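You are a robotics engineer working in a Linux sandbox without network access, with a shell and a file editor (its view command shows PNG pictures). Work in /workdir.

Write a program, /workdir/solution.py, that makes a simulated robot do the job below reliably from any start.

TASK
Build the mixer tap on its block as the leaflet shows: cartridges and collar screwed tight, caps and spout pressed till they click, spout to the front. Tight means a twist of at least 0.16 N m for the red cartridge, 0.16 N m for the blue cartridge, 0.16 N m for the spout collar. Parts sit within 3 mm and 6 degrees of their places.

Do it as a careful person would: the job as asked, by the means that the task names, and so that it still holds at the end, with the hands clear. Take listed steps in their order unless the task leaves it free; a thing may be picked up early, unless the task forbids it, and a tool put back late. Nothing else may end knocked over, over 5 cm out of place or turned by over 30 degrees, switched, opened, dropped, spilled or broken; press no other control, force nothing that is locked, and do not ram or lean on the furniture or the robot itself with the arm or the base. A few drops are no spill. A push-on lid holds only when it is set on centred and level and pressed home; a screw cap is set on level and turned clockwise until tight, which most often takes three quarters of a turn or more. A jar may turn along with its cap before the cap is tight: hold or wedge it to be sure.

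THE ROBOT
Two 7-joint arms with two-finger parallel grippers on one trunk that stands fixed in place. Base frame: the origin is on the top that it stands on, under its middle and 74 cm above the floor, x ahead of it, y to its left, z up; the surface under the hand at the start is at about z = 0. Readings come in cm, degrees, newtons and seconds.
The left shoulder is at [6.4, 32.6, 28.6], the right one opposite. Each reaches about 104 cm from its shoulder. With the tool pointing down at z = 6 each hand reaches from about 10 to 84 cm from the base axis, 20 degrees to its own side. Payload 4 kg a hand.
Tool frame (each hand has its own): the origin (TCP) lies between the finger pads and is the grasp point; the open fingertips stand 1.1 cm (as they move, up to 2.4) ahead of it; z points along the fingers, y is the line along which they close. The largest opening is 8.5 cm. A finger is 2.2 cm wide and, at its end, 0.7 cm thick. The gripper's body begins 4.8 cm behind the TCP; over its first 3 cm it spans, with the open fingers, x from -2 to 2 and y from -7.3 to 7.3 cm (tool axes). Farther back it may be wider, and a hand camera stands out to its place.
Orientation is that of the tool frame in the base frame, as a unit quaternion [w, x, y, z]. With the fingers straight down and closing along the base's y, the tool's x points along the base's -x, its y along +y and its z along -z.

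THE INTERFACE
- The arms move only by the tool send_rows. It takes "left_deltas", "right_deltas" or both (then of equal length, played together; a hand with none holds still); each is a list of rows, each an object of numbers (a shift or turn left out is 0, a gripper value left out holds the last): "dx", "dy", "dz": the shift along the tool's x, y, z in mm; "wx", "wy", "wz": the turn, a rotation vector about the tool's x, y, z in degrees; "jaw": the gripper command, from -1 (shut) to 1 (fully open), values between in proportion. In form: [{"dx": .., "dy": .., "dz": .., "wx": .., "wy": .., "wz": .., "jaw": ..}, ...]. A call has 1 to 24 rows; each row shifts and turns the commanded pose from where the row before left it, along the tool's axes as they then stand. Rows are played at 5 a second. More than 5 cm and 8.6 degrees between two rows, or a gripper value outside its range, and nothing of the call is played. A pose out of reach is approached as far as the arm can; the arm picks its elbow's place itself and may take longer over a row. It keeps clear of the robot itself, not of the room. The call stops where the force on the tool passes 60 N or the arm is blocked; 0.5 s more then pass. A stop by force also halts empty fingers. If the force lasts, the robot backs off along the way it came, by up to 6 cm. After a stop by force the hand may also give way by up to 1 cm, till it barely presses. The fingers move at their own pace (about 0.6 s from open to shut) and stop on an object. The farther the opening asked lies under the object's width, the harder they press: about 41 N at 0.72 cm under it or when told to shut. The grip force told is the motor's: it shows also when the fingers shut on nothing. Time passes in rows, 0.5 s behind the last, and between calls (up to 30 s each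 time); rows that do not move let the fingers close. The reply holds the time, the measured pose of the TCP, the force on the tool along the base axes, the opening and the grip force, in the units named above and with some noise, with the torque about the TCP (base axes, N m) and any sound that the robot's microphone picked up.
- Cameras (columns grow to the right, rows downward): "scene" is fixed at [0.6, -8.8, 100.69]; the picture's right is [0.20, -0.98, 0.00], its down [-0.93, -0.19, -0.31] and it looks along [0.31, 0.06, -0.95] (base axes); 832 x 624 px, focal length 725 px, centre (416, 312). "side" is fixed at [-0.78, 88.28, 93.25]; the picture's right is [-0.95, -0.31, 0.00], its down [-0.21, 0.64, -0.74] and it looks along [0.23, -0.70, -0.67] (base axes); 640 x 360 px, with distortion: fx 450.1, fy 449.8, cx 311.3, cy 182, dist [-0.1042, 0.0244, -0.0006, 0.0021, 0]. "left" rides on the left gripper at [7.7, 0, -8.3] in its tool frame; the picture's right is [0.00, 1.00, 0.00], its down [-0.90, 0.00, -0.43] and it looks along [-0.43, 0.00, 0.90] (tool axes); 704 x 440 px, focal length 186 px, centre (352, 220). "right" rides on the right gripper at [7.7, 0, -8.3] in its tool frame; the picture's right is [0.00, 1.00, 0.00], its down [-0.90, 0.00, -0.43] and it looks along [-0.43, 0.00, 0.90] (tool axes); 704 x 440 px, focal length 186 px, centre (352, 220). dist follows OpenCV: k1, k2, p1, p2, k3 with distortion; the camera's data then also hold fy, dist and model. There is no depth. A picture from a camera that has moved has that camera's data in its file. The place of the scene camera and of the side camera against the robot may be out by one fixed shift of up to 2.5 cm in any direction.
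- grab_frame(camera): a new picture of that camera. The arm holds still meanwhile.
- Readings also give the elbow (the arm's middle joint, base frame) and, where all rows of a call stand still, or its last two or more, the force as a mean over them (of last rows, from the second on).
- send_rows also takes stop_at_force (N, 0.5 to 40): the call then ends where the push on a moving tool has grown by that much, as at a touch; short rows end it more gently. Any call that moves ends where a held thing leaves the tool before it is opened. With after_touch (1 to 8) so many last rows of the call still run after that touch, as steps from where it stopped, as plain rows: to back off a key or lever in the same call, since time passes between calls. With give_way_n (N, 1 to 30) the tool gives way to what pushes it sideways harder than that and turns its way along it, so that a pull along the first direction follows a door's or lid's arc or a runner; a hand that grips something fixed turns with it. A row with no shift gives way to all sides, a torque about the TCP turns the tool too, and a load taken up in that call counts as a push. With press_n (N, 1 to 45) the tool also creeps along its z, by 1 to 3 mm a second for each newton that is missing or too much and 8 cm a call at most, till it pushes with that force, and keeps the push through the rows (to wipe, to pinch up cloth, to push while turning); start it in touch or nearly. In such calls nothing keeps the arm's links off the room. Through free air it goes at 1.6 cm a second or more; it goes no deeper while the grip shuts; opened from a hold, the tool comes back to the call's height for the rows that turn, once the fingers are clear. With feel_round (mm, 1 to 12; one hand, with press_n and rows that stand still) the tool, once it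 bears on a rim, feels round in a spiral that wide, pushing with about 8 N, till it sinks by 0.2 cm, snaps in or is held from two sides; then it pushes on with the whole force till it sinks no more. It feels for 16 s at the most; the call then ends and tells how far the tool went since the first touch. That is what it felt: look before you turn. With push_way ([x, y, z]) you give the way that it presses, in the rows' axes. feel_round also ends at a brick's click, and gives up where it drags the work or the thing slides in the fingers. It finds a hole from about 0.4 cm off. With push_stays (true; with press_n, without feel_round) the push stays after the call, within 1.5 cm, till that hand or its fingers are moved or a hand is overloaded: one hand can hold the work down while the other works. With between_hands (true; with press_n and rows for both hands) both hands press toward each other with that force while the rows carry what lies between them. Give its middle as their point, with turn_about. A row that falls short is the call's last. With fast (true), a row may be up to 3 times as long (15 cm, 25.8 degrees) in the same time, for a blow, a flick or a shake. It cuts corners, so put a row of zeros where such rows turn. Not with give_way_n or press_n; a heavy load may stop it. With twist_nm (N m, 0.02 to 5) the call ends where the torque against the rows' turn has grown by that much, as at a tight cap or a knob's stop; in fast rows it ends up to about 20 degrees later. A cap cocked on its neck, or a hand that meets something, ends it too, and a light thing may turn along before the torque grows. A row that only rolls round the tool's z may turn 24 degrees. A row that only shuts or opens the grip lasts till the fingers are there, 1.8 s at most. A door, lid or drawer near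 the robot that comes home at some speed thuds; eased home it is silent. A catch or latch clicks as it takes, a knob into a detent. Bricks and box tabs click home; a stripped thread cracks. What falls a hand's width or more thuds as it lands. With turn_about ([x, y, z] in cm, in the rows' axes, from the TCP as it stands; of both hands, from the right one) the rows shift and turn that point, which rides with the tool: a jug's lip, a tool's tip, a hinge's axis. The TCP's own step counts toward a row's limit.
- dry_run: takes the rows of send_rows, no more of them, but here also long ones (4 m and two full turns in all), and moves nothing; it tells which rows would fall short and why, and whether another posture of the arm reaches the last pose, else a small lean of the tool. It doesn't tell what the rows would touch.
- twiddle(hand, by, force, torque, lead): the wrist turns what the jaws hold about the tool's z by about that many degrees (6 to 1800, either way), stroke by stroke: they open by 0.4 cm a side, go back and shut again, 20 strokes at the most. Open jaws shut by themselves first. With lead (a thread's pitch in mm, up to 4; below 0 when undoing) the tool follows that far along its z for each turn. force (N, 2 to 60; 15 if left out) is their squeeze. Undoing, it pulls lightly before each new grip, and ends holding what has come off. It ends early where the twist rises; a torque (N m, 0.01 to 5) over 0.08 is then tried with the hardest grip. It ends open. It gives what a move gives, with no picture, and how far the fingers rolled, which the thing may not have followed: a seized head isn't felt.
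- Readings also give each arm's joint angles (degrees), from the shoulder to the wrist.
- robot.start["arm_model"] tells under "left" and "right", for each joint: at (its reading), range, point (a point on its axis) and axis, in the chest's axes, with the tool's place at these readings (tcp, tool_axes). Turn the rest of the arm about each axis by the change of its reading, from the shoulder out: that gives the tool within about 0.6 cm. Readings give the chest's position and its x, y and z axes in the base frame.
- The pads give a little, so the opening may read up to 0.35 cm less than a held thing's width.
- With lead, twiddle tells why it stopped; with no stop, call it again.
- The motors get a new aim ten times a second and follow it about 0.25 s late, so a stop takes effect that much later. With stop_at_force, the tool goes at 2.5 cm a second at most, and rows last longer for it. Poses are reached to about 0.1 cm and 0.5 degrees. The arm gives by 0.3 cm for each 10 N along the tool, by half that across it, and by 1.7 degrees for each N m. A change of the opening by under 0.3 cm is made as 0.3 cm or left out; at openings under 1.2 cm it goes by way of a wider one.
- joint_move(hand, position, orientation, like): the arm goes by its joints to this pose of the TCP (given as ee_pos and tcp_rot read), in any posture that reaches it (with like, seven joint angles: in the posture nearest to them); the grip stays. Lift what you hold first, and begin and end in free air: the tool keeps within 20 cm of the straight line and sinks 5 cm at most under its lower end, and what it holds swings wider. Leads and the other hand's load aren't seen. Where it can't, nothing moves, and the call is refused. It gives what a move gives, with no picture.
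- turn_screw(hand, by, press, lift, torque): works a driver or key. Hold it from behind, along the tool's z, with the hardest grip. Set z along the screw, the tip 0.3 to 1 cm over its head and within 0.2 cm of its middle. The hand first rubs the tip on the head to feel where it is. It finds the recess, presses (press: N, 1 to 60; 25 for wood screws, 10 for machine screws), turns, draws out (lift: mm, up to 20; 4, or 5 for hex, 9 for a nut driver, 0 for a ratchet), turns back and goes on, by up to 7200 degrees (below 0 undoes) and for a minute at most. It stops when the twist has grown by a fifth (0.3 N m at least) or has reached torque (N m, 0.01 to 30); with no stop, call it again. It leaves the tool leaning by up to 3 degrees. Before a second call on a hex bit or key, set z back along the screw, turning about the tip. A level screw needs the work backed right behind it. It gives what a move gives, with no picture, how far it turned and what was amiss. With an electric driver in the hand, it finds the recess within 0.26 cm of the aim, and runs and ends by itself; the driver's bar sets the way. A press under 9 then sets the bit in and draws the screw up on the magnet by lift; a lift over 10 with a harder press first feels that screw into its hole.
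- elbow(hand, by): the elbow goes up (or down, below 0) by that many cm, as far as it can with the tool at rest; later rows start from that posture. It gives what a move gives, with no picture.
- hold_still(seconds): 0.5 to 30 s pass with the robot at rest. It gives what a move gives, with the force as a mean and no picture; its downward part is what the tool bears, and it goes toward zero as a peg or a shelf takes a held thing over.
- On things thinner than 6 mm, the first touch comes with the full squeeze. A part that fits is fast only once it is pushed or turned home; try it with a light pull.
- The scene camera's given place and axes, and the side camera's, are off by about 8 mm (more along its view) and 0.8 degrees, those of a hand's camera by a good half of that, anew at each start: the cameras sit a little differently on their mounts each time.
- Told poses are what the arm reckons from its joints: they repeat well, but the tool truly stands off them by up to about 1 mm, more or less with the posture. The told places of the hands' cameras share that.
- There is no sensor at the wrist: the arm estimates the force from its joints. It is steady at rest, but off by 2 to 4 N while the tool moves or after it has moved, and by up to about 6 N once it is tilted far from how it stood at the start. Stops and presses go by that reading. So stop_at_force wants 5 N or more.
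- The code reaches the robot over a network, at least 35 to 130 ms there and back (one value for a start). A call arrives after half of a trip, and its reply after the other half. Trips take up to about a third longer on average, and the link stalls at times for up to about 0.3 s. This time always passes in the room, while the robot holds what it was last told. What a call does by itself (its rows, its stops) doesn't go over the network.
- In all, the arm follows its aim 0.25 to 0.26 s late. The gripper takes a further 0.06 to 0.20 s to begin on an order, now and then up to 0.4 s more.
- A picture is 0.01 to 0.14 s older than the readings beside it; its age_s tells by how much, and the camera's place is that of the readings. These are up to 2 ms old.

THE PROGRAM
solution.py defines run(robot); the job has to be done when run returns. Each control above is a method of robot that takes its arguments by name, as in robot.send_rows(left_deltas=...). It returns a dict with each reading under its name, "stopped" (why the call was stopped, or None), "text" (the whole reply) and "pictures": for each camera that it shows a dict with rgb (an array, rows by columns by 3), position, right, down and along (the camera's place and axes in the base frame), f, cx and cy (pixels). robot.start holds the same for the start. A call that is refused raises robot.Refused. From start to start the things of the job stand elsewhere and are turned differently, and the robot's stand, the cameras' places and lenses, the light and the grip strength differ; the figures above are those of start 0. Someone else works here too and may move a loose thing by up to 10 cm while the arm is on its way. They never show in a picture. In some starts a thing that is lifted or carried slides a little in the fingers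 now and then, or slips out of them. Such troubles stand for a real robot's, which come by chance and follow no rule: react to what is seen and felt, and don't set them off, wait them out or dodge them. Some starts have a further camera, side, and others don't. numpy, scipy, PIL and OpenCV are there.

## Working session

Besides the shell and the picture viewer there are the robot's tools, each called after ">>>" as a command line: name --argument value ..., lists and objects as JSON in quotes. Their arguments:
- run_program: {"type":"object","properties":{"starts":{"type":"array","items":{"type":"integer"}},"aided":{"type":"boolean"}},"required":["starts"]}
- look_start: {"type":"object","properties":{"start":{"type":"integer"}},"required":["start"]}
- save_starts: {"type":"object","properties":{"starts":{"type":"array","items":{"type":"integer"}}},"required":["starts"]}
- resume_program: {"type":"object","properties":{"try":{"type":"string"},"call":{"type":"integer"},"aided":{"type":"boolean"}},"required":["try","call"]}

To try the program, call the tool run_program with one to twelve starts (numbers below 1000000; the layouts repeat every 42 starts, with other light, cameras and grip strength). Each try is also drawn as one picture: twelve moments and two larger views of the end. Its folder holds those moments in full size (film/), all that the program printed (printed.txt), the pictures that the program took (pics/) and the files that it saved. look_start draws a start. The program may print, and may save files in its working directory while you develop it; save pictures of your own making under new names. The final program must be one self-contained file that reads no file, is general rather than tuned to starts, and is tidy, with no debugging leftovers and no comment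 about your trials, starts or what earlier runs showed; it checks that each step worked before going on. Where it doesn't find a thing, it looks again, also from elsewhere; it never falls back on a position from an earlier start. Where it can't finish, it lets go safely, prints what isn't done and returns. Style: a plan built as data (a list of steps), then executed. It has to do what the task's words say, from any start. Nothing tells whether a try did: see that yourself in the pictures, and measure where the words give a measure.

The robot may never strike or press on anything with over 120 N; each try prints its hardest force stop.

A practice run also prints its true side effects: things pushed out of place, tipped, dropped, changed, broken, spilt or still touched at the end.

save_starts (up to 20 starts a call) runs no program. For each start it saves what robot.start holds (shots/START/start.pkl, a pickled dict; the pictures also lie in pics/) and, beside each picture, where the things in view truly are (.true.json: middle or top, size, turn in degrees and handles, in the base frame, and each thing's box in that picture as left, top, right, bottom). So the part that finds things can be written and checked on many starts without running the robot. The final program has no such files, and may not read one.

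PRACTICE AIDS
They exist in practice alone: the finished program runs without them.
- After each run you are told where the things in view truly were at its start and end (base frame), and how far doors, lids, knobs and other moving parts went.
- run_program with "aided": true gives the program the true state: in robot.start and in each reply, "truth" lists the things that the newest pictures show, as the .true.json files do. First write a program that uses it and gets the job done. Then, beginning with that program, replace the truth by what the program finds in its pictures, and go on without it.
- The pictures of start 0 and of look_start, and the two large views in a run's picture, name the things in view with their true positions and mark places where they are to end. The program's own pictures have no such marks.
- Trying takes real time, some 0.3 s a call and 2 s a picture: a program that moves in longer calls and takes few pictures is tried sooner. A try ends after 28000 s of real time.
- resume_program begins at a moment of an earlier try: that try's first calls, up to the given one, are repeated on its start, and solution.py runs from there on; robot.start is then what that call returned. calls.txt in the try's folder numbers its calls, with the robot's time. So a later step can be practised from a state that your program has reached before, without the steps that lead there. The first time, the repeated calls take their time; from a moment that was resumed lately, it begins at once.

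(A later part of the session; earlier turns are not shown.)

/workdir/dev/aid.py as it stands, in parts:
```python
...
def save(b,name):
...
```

View /workdir/runs/058_start400/film.png

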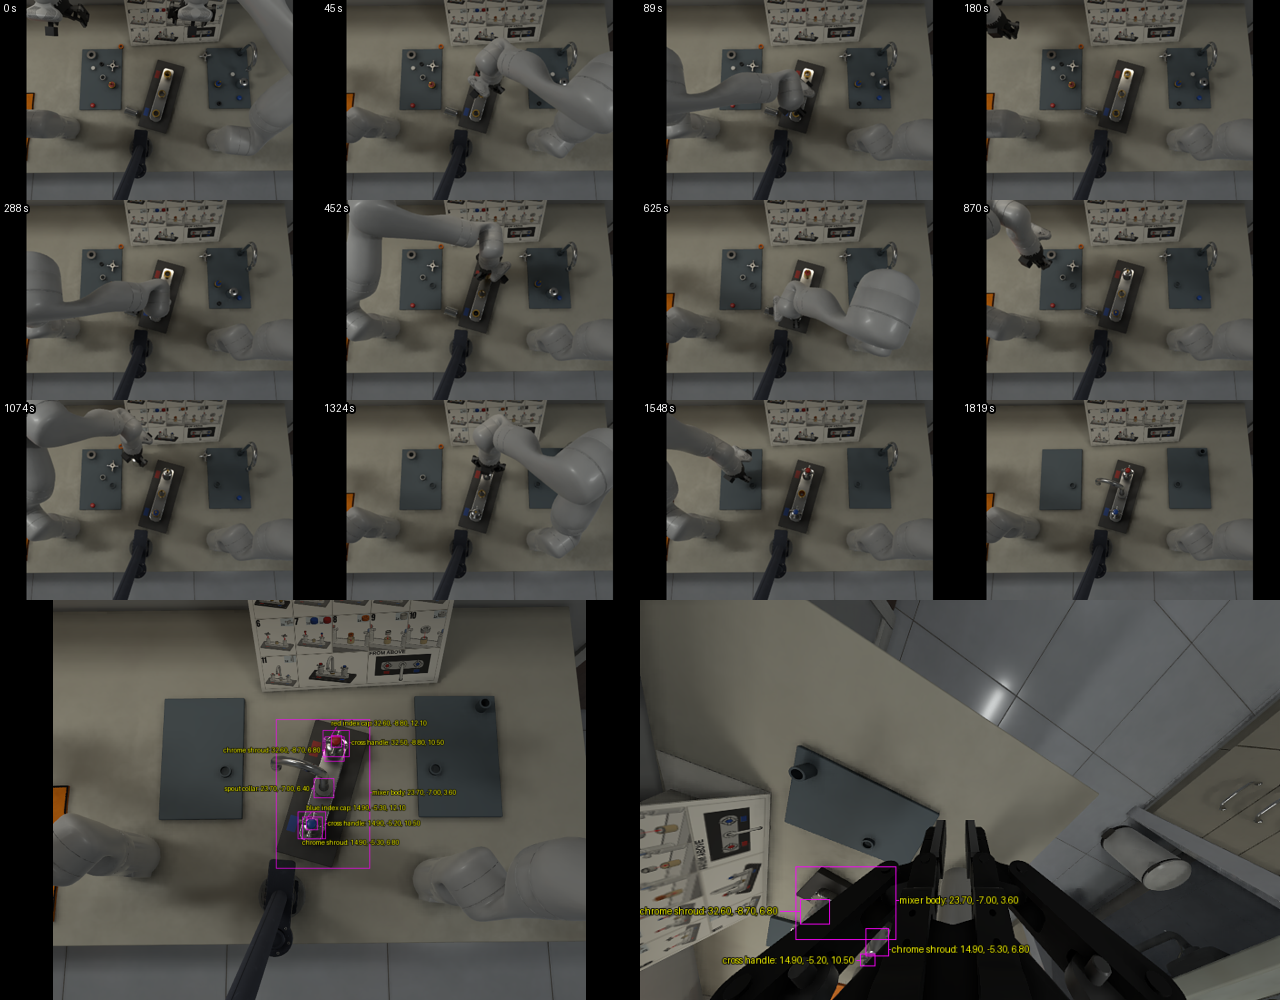

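>>> run_program --starts '[364,361,366,419]'

```text
start 364: the program ran to its end; ended at 3184 s after 1557 calls; force stops 0; side effects: none; picture: runs/059_start364/film.png
truly, at the start (base frame, cm): mixer body middle [28.4, -9.4, 3.6], turned -97.0 degrees; inlet filter middle [44.6, 29.2, 0.6], turned -13.0 degrees; valve seal middle [38.9, 8.8, 1.0], turned 147.0 degrees; chrome shroud middle [28.8, 25.4, 3.8], turned -8.0 degrees; cross handle middle [43.4, 15.1, 1.9], turned -19.0 degrees; inlet filter middle [21.6, -48.8, 1.0], turned 81.0 degrees; valve seal middle [23.0, -28.0, 1.0], turned 24.0 degrees; chrome shroud middle [8.6, -51.3, 2.0], turned -44.0 degrees; cross handle middle [36.1, -39.0, 1.9], turned 71.0 degrees; spout seal middle [33.7, 30.0, 1.1], turned 103.0 degrees; spout bush middle [39.4, 24.7, 1.8], turned -111.0 degrees; red cartridge middle [30.6, 14.5, 4.0], turned 83.0 degrees; red index cap middle [24.5, 26.3, 1.7], turned 83.0 degrees; blue cartridge middle [25.1, -33.2, 4.0], turned 83.0 degrees; blue index cap middle [18.1, -44.0, 1.7], turned -45.0 degrees; spout collar middle [46.2, 22.8, 2.0], turned 83.0 degrees
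truly, at the end (base frame, cm): mixer body middle [28.4, -9.4, 3.6], turned -97.0 degrees; inlet filter middle [29.4, -0.4, 4.7], turned -62.0 degrees; chrome shroud middle [29.4, -0.4, 6.8], turned -44.0 degrees; cross handle middle [27.3, -18.3, 10.5], turned -96.0 degrees; valve seal middle [29.4, -0.5, 5.8], turned -59.0 degrees; chrome shroud middle [27.3, -18.3, 6.8], turned 129.0 degrees; cross handle middle [29.4, -0.4, 10.5], turned 83.0 degrees; spout seal middle [28.4, -9.4, 4.5], turned 166.0 degrees; spout bush middle [28.4, -9.4, 5.8], turned -158.0 degrees; red index cap middle [29.4, -0.4, 12.1], turned 66.0 degrees; blue cartridge middle [27.3, -18.3, 9.3], turned 146.0 degrees; blue index cap middle [27.3, -18.3, 12.1], turned 148.0 degrees; spout collar middle [28.4, -9.4, 6.4], turned 68.0 degrees; swan-neck spout middle [23.4, -8.8, 13.8], turned -97.0 degrees; dishcloth middle [19.3, 67.6, 0.3], its own corners [[5.7, 85.1, 0.3], [2.0, 55.1, 0.5], [32.0, 50.8, 0.3], [35.8, 80.8, 0.3]], 100% lying open; spout board middle [28.0, -39.0, 2.0], turned -97.0 degrees
chrome shroud (blue socket): the chrome shroud is not where it was seen; trying again
chrome shroud (blue socket): the chrome shroud has slid in the fingers; trying again
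The tap is built.

start 361: the program ran to its end; ended at 1560 s after 804 calls; force stops 0; side effects: none; picture: runs/059_start361/film.png
truly, at the start (base frame, cm): mixer body middle [26.0, -10.9, 3.6], turned 135.0 degrees; inlet filter middle [31.9, 19.9, 1.6], turned -144.0 degrees; valve seal middle [16.8, 18.3, 0.5], turned -113.0 degrees; chrome shroud middle [44.7, 17.6, 3.8], turned -110.0 degrees; cross handle middle [36.9, 14.3, 1.9], turned 13.0 degrees; inlet filter middle [50.6, -35.6, 1.6], turned -65.0 degrees; valve seal middle [54.2, -44.4, 0.5], turned 107.0 degrees; chrome shroud middle [26.8, -36.2, 3.8], turned 88.0 degrees; cross handle middle [43.9, -34.4, 1.9], turned 113.0 degrees; spout seal middle [27.4, 26.2, 1.5], turned 106.0 degrees; spout bush middle [27.0, 7.5, 1.2], turned 0.0 degrees; red cartridge middle [29.6, 14.0, 4.0], turned 95.0 degrees; red index cap middle [21.1, 24.2, 1.7], turned 95.0 degrees; blue cartridge middle [33.1, -35.2, 4.0], turned 90.0 degrees; blue index cap middle [25.7, -46.2, 1.7], turned 90.0 degrees; spout collar middle [44.7, 25.8, 2.0], turned 122.0 degrees
truly, at the end (base frame, cm): mixer body middle [26.0, -10.9, 3.6], turned 135.0 degrees; inlet filter middle [32.5, -17.2, 4.6], turned 176.0 degrees; valve seal middle [19.7, -4.6, 5.7], turned -131.0 degrees; chrome shroud middle [19.7, -4.6, 6.8], turned -155.0 degrees; cross handle middle [19.7, -4.6, 10.5], turned -45.0 degrees; inlet filter middle [19.7, -4.6, 4.6], turned 8.0 degrees; valve seal middle [32.4, -17.2, 5.7], turned 156.0 degrees; chrome shroud middle [32.5, -17.2, 6.8], turned -96.0 degrees; cross handle middle [32.4, -17.3, 10.5], turned 135.0 degrees; spout seal middle [26.1, -10.9, 4.5], turned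 65.0 degrees; spout bush middle [26.1, -10.9, 5.8], turned -166.0 degrees; red cartridge middle [32.4, -17.3, 9.3], turned 152.0 degrees; red index cap middle [32.4, -17.3, 12.1], turned 49.0 degrees; blue cartridge middle [19.7, -4.6, 9.3], turned -123.0 degrees; blue index cap middle [19.7, -4.6, 12.1], turned -173.0 degrees; spout collar middle [26.0, -10.9, 6.4], turned 157.0 degrees
The tap is built.

start 366: the program ran to its end; ended at 1567 s after 807 calls; force stops 0; side effects: none; picture: runs/059_start366/film.png
truly, at the start (base frame, cm): mixer body middle [34.8, -4.1, 3.6], turned -177.0 degrees; inlet filter middle [23.7, 5.6, 1.6], turned -142.0 degrees; valve seal middle [22.3, 24.1, 1.5], turned -41.0 degrees; chrome shroud middle [24.4, 15.4, 3.8], turned -16.0 degrees; cross handle middle [38.6, 11.2, 1.9], turned -86.0 degrees; inlet filter middle [24.7, -33.2, 0.6], turned -145.0 degrees; valve seal middle [39.7, -47.2, 1.5], turned 6.0 degrees; chrome shroud middle [33.3, -53.2, 3.8], turned -100.0 degrees; cross handle middle [51.7, -40.7, 1.7], turned 163.0 degrees; spout seal middle [44.6, 7.4, 1.5], turned -163.0 degrees; spout bush middle [26.5, 26.9, 1.2], turned 179.0 degrees; red cartridge middle [30.6, 9.9, 4.0], turned 94.0 degrees; red index cap middle [22.4, 20.4, 1.7], turned 94.0 degrees; blue cartridge middle [33.0, -40.1, 4.0], turned 96.0 degrees; blue index cap middle [26.7, -51.8, 1.7], turned 96.0 degrees; spout collar middle [44.5, 20.8, 2.0], turned 94.0 degrees
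truly, at the end (base frame, cm): mixer body middle [34.8, -4.1, 3.6], turned -177.0 degrees; inlet filter middle [25.8, -4.6, 4.6], turned -147.0 degrees; chrome shroud middle [25.8, -4.6, 6.8], turned -33.0 degrees; cross handle middle [43.7, -3.5, 10.5], turned -87.0 degrees; inlet filter middle [43.7, -3.5, 4.6], turned -123.0 degrees; valve seal middle [43.7, -3.5, 5.8], turned 101.0 degrees; chrome shroud middle [43.8, -3.4, 6.8], turned -25.0 degrees; cross handle middle [25.7, -4.6, 10.5], turned -176.0 degrees; spout seal middle [34.7, -4.0, 4.5], turned 177.0 degrees; spout bush middle [34.8, -4.1, 5.8], turned 48.0 degrees; red cartridge middle [43.7, -3.5, 9.3], turned 165.0 degrees; red index cap middle [43.7, -3.5, 12.1], turned 59.0 degrees; blue cartridge middle [25.8, -4.6, 9.3], turned -116.0 degrees; blue index cap middle [25.8, -4.6, 12.1], turned -169.0 degrees; spout collar middle [34.8, -4.1, 6.4], turned -171.0 degrees; swan-neck spout middle [34.5, 0.9, 13.8], turned -176.0 degrees
The tap is built.

start 419: the program ran to its end; ended at 2044 s after 1005 calls; force stops 0; side effects: none; picture: runs/059_start419/film.png
truly, at the start (base frame, cm): mixer body middle [24.2, -9.8, 3.6], turned -166.0 degrees; inlet filter middle [27.9, 20.2, 1.6], turned 22.0 degrees; valve seal middle [18.0, 26.5, 1.0], turned -90.0 degrees; chrome shroud middle [24.3, 34.2, 2.0], turned -168.0 degrees; cross handle middle [18.2, 14.5, 1.5], turned -4.0 degrees; inlet filter middle [28.7, -45.4, 0.9], turned -179.0 degrees; valve seal middle [29.8, -38.2, 1.5], turned -83.0 degrees; chrome shroud middle [24.7, -48.3, 2.0], turned 1.0 degrees; cross handle middle [49.2, -33.1, 1.9], turned -125.0 degrees; spout seal middle [41.6, 10.3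, 0.5], turned -73.0 degrees; spout bush middle [50.5, 21.3, 1.2], turned -91.0 degrees; red cartridge middle [30.5, 15.0, 4.0], turned 94.0 degrees; red index cap middle [22.6, 24.7, 1.7], turned -45.0 degrees; blue cartridge middle [32.0, -28.7, 4.0], turned 92.0 degrees; blue index cap middle [25.9, -38.2, 1.7], turned -121.0 degrees; spout collar middle [44.3, 26.0, 2.0], turned 94.0 degrees
truly, at the end (base frame, cm): mixer body middle [24.2, -9.8, 3.6], turned -165.0 degrees; inlet filter middle [33.0, -7.6, 4.6], turned 6.0 degrees; chrome shroud middle [15.5, -12.1, 6.8], turned -32.0 degrees; cross handle middle [15.5, -12.0, 10.5], turned 103.0 degrees; inlet filter middle [15.4, -12.1, 4.6], turned -176.0 degrees; valve seal middle [15.5, -12.1, 5.7], turned -8.0 degrees; chrome shroud middle [32.9, -7.6, 6.8], turned -41.0 degrees; cross handle middle [32.9, -7.5, 10.5], turned -75.0 degrees; spout seal middle [24.3, -9.9, 4.5], turned -105.0 degrees; spout bush middle [24.2, -9.8, 5.8], turned -41.0 degrees; red cartridge middle [32.9, -7.6, 9.3], turned 146.0 degrees; red index cap middle [32.9, -7.6, 12.1], turned -69.0 degrees; blue cartridge middle [15.5, -12.1, 9.3], turned -52.0 degrees; blue index cap middle [15.5, -12.1, 12.1], turned 84.0 degrees; spout collar middle [24.2, -9.8, 6.4], turned -171.0 degrees; swan-neck spout middle [22.9, -5.0, 13.8], turned -165.0 degrees
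blue cartridge (blue socket): the blue cartridge has slipped; trying again
The tap is built.
```

```bash
cd /workdir; cmp solution.py runs/059_start361/solution.py && cmp solution.py runs/058_start348/solution.py && echo unchanged; grep -c -i -E "truth|open\(|pickle|debug" solution.py; python3 - <<'E'
from PIL import Image
im=Image.new('RGB',(1280,800))
for k,r in enumerate(('364','361','366','419')):
    im.paste(Image.open(f'/workdir/runs/059_start{r}/film.png').crop((0,600,640,1000)),(640*(k%2),400*(k//2)))
im.save('/tmp/v.png')
E
```

```text
unchanged
0
```

View /tmp/v.png

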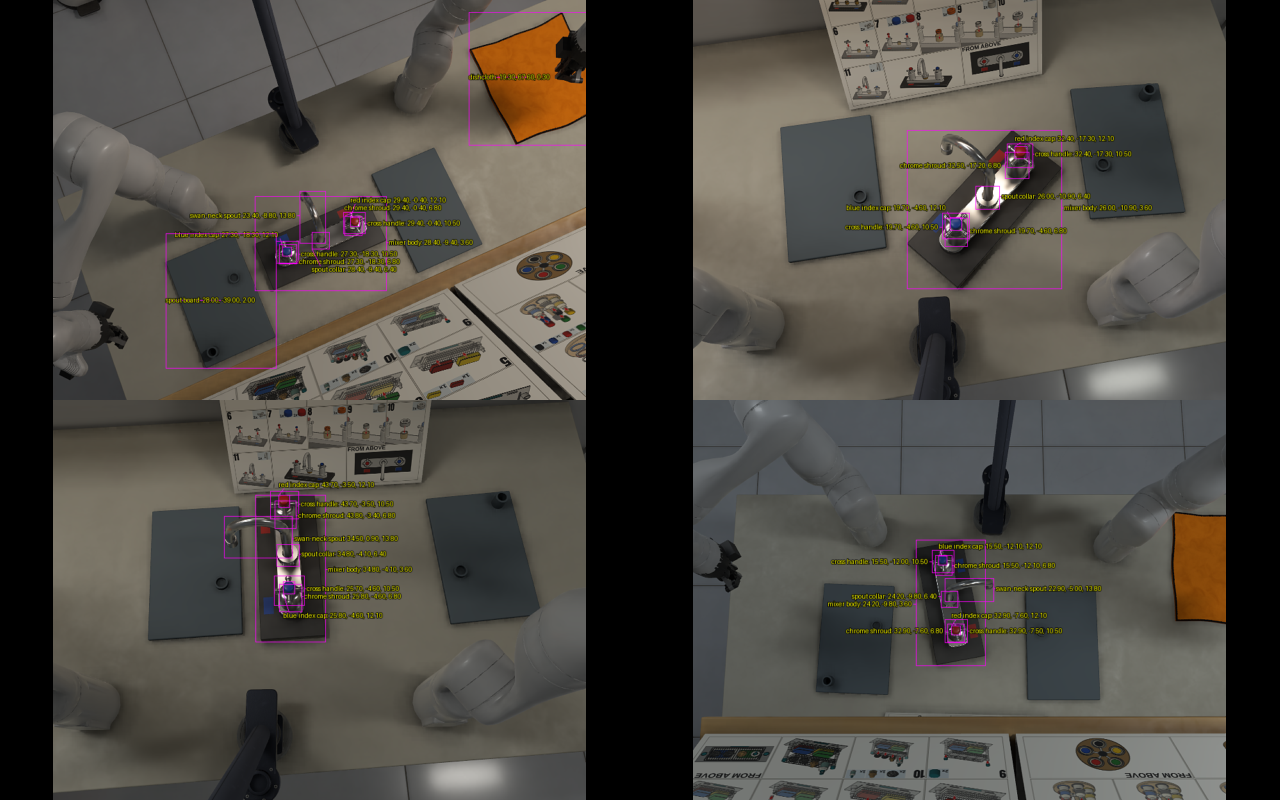

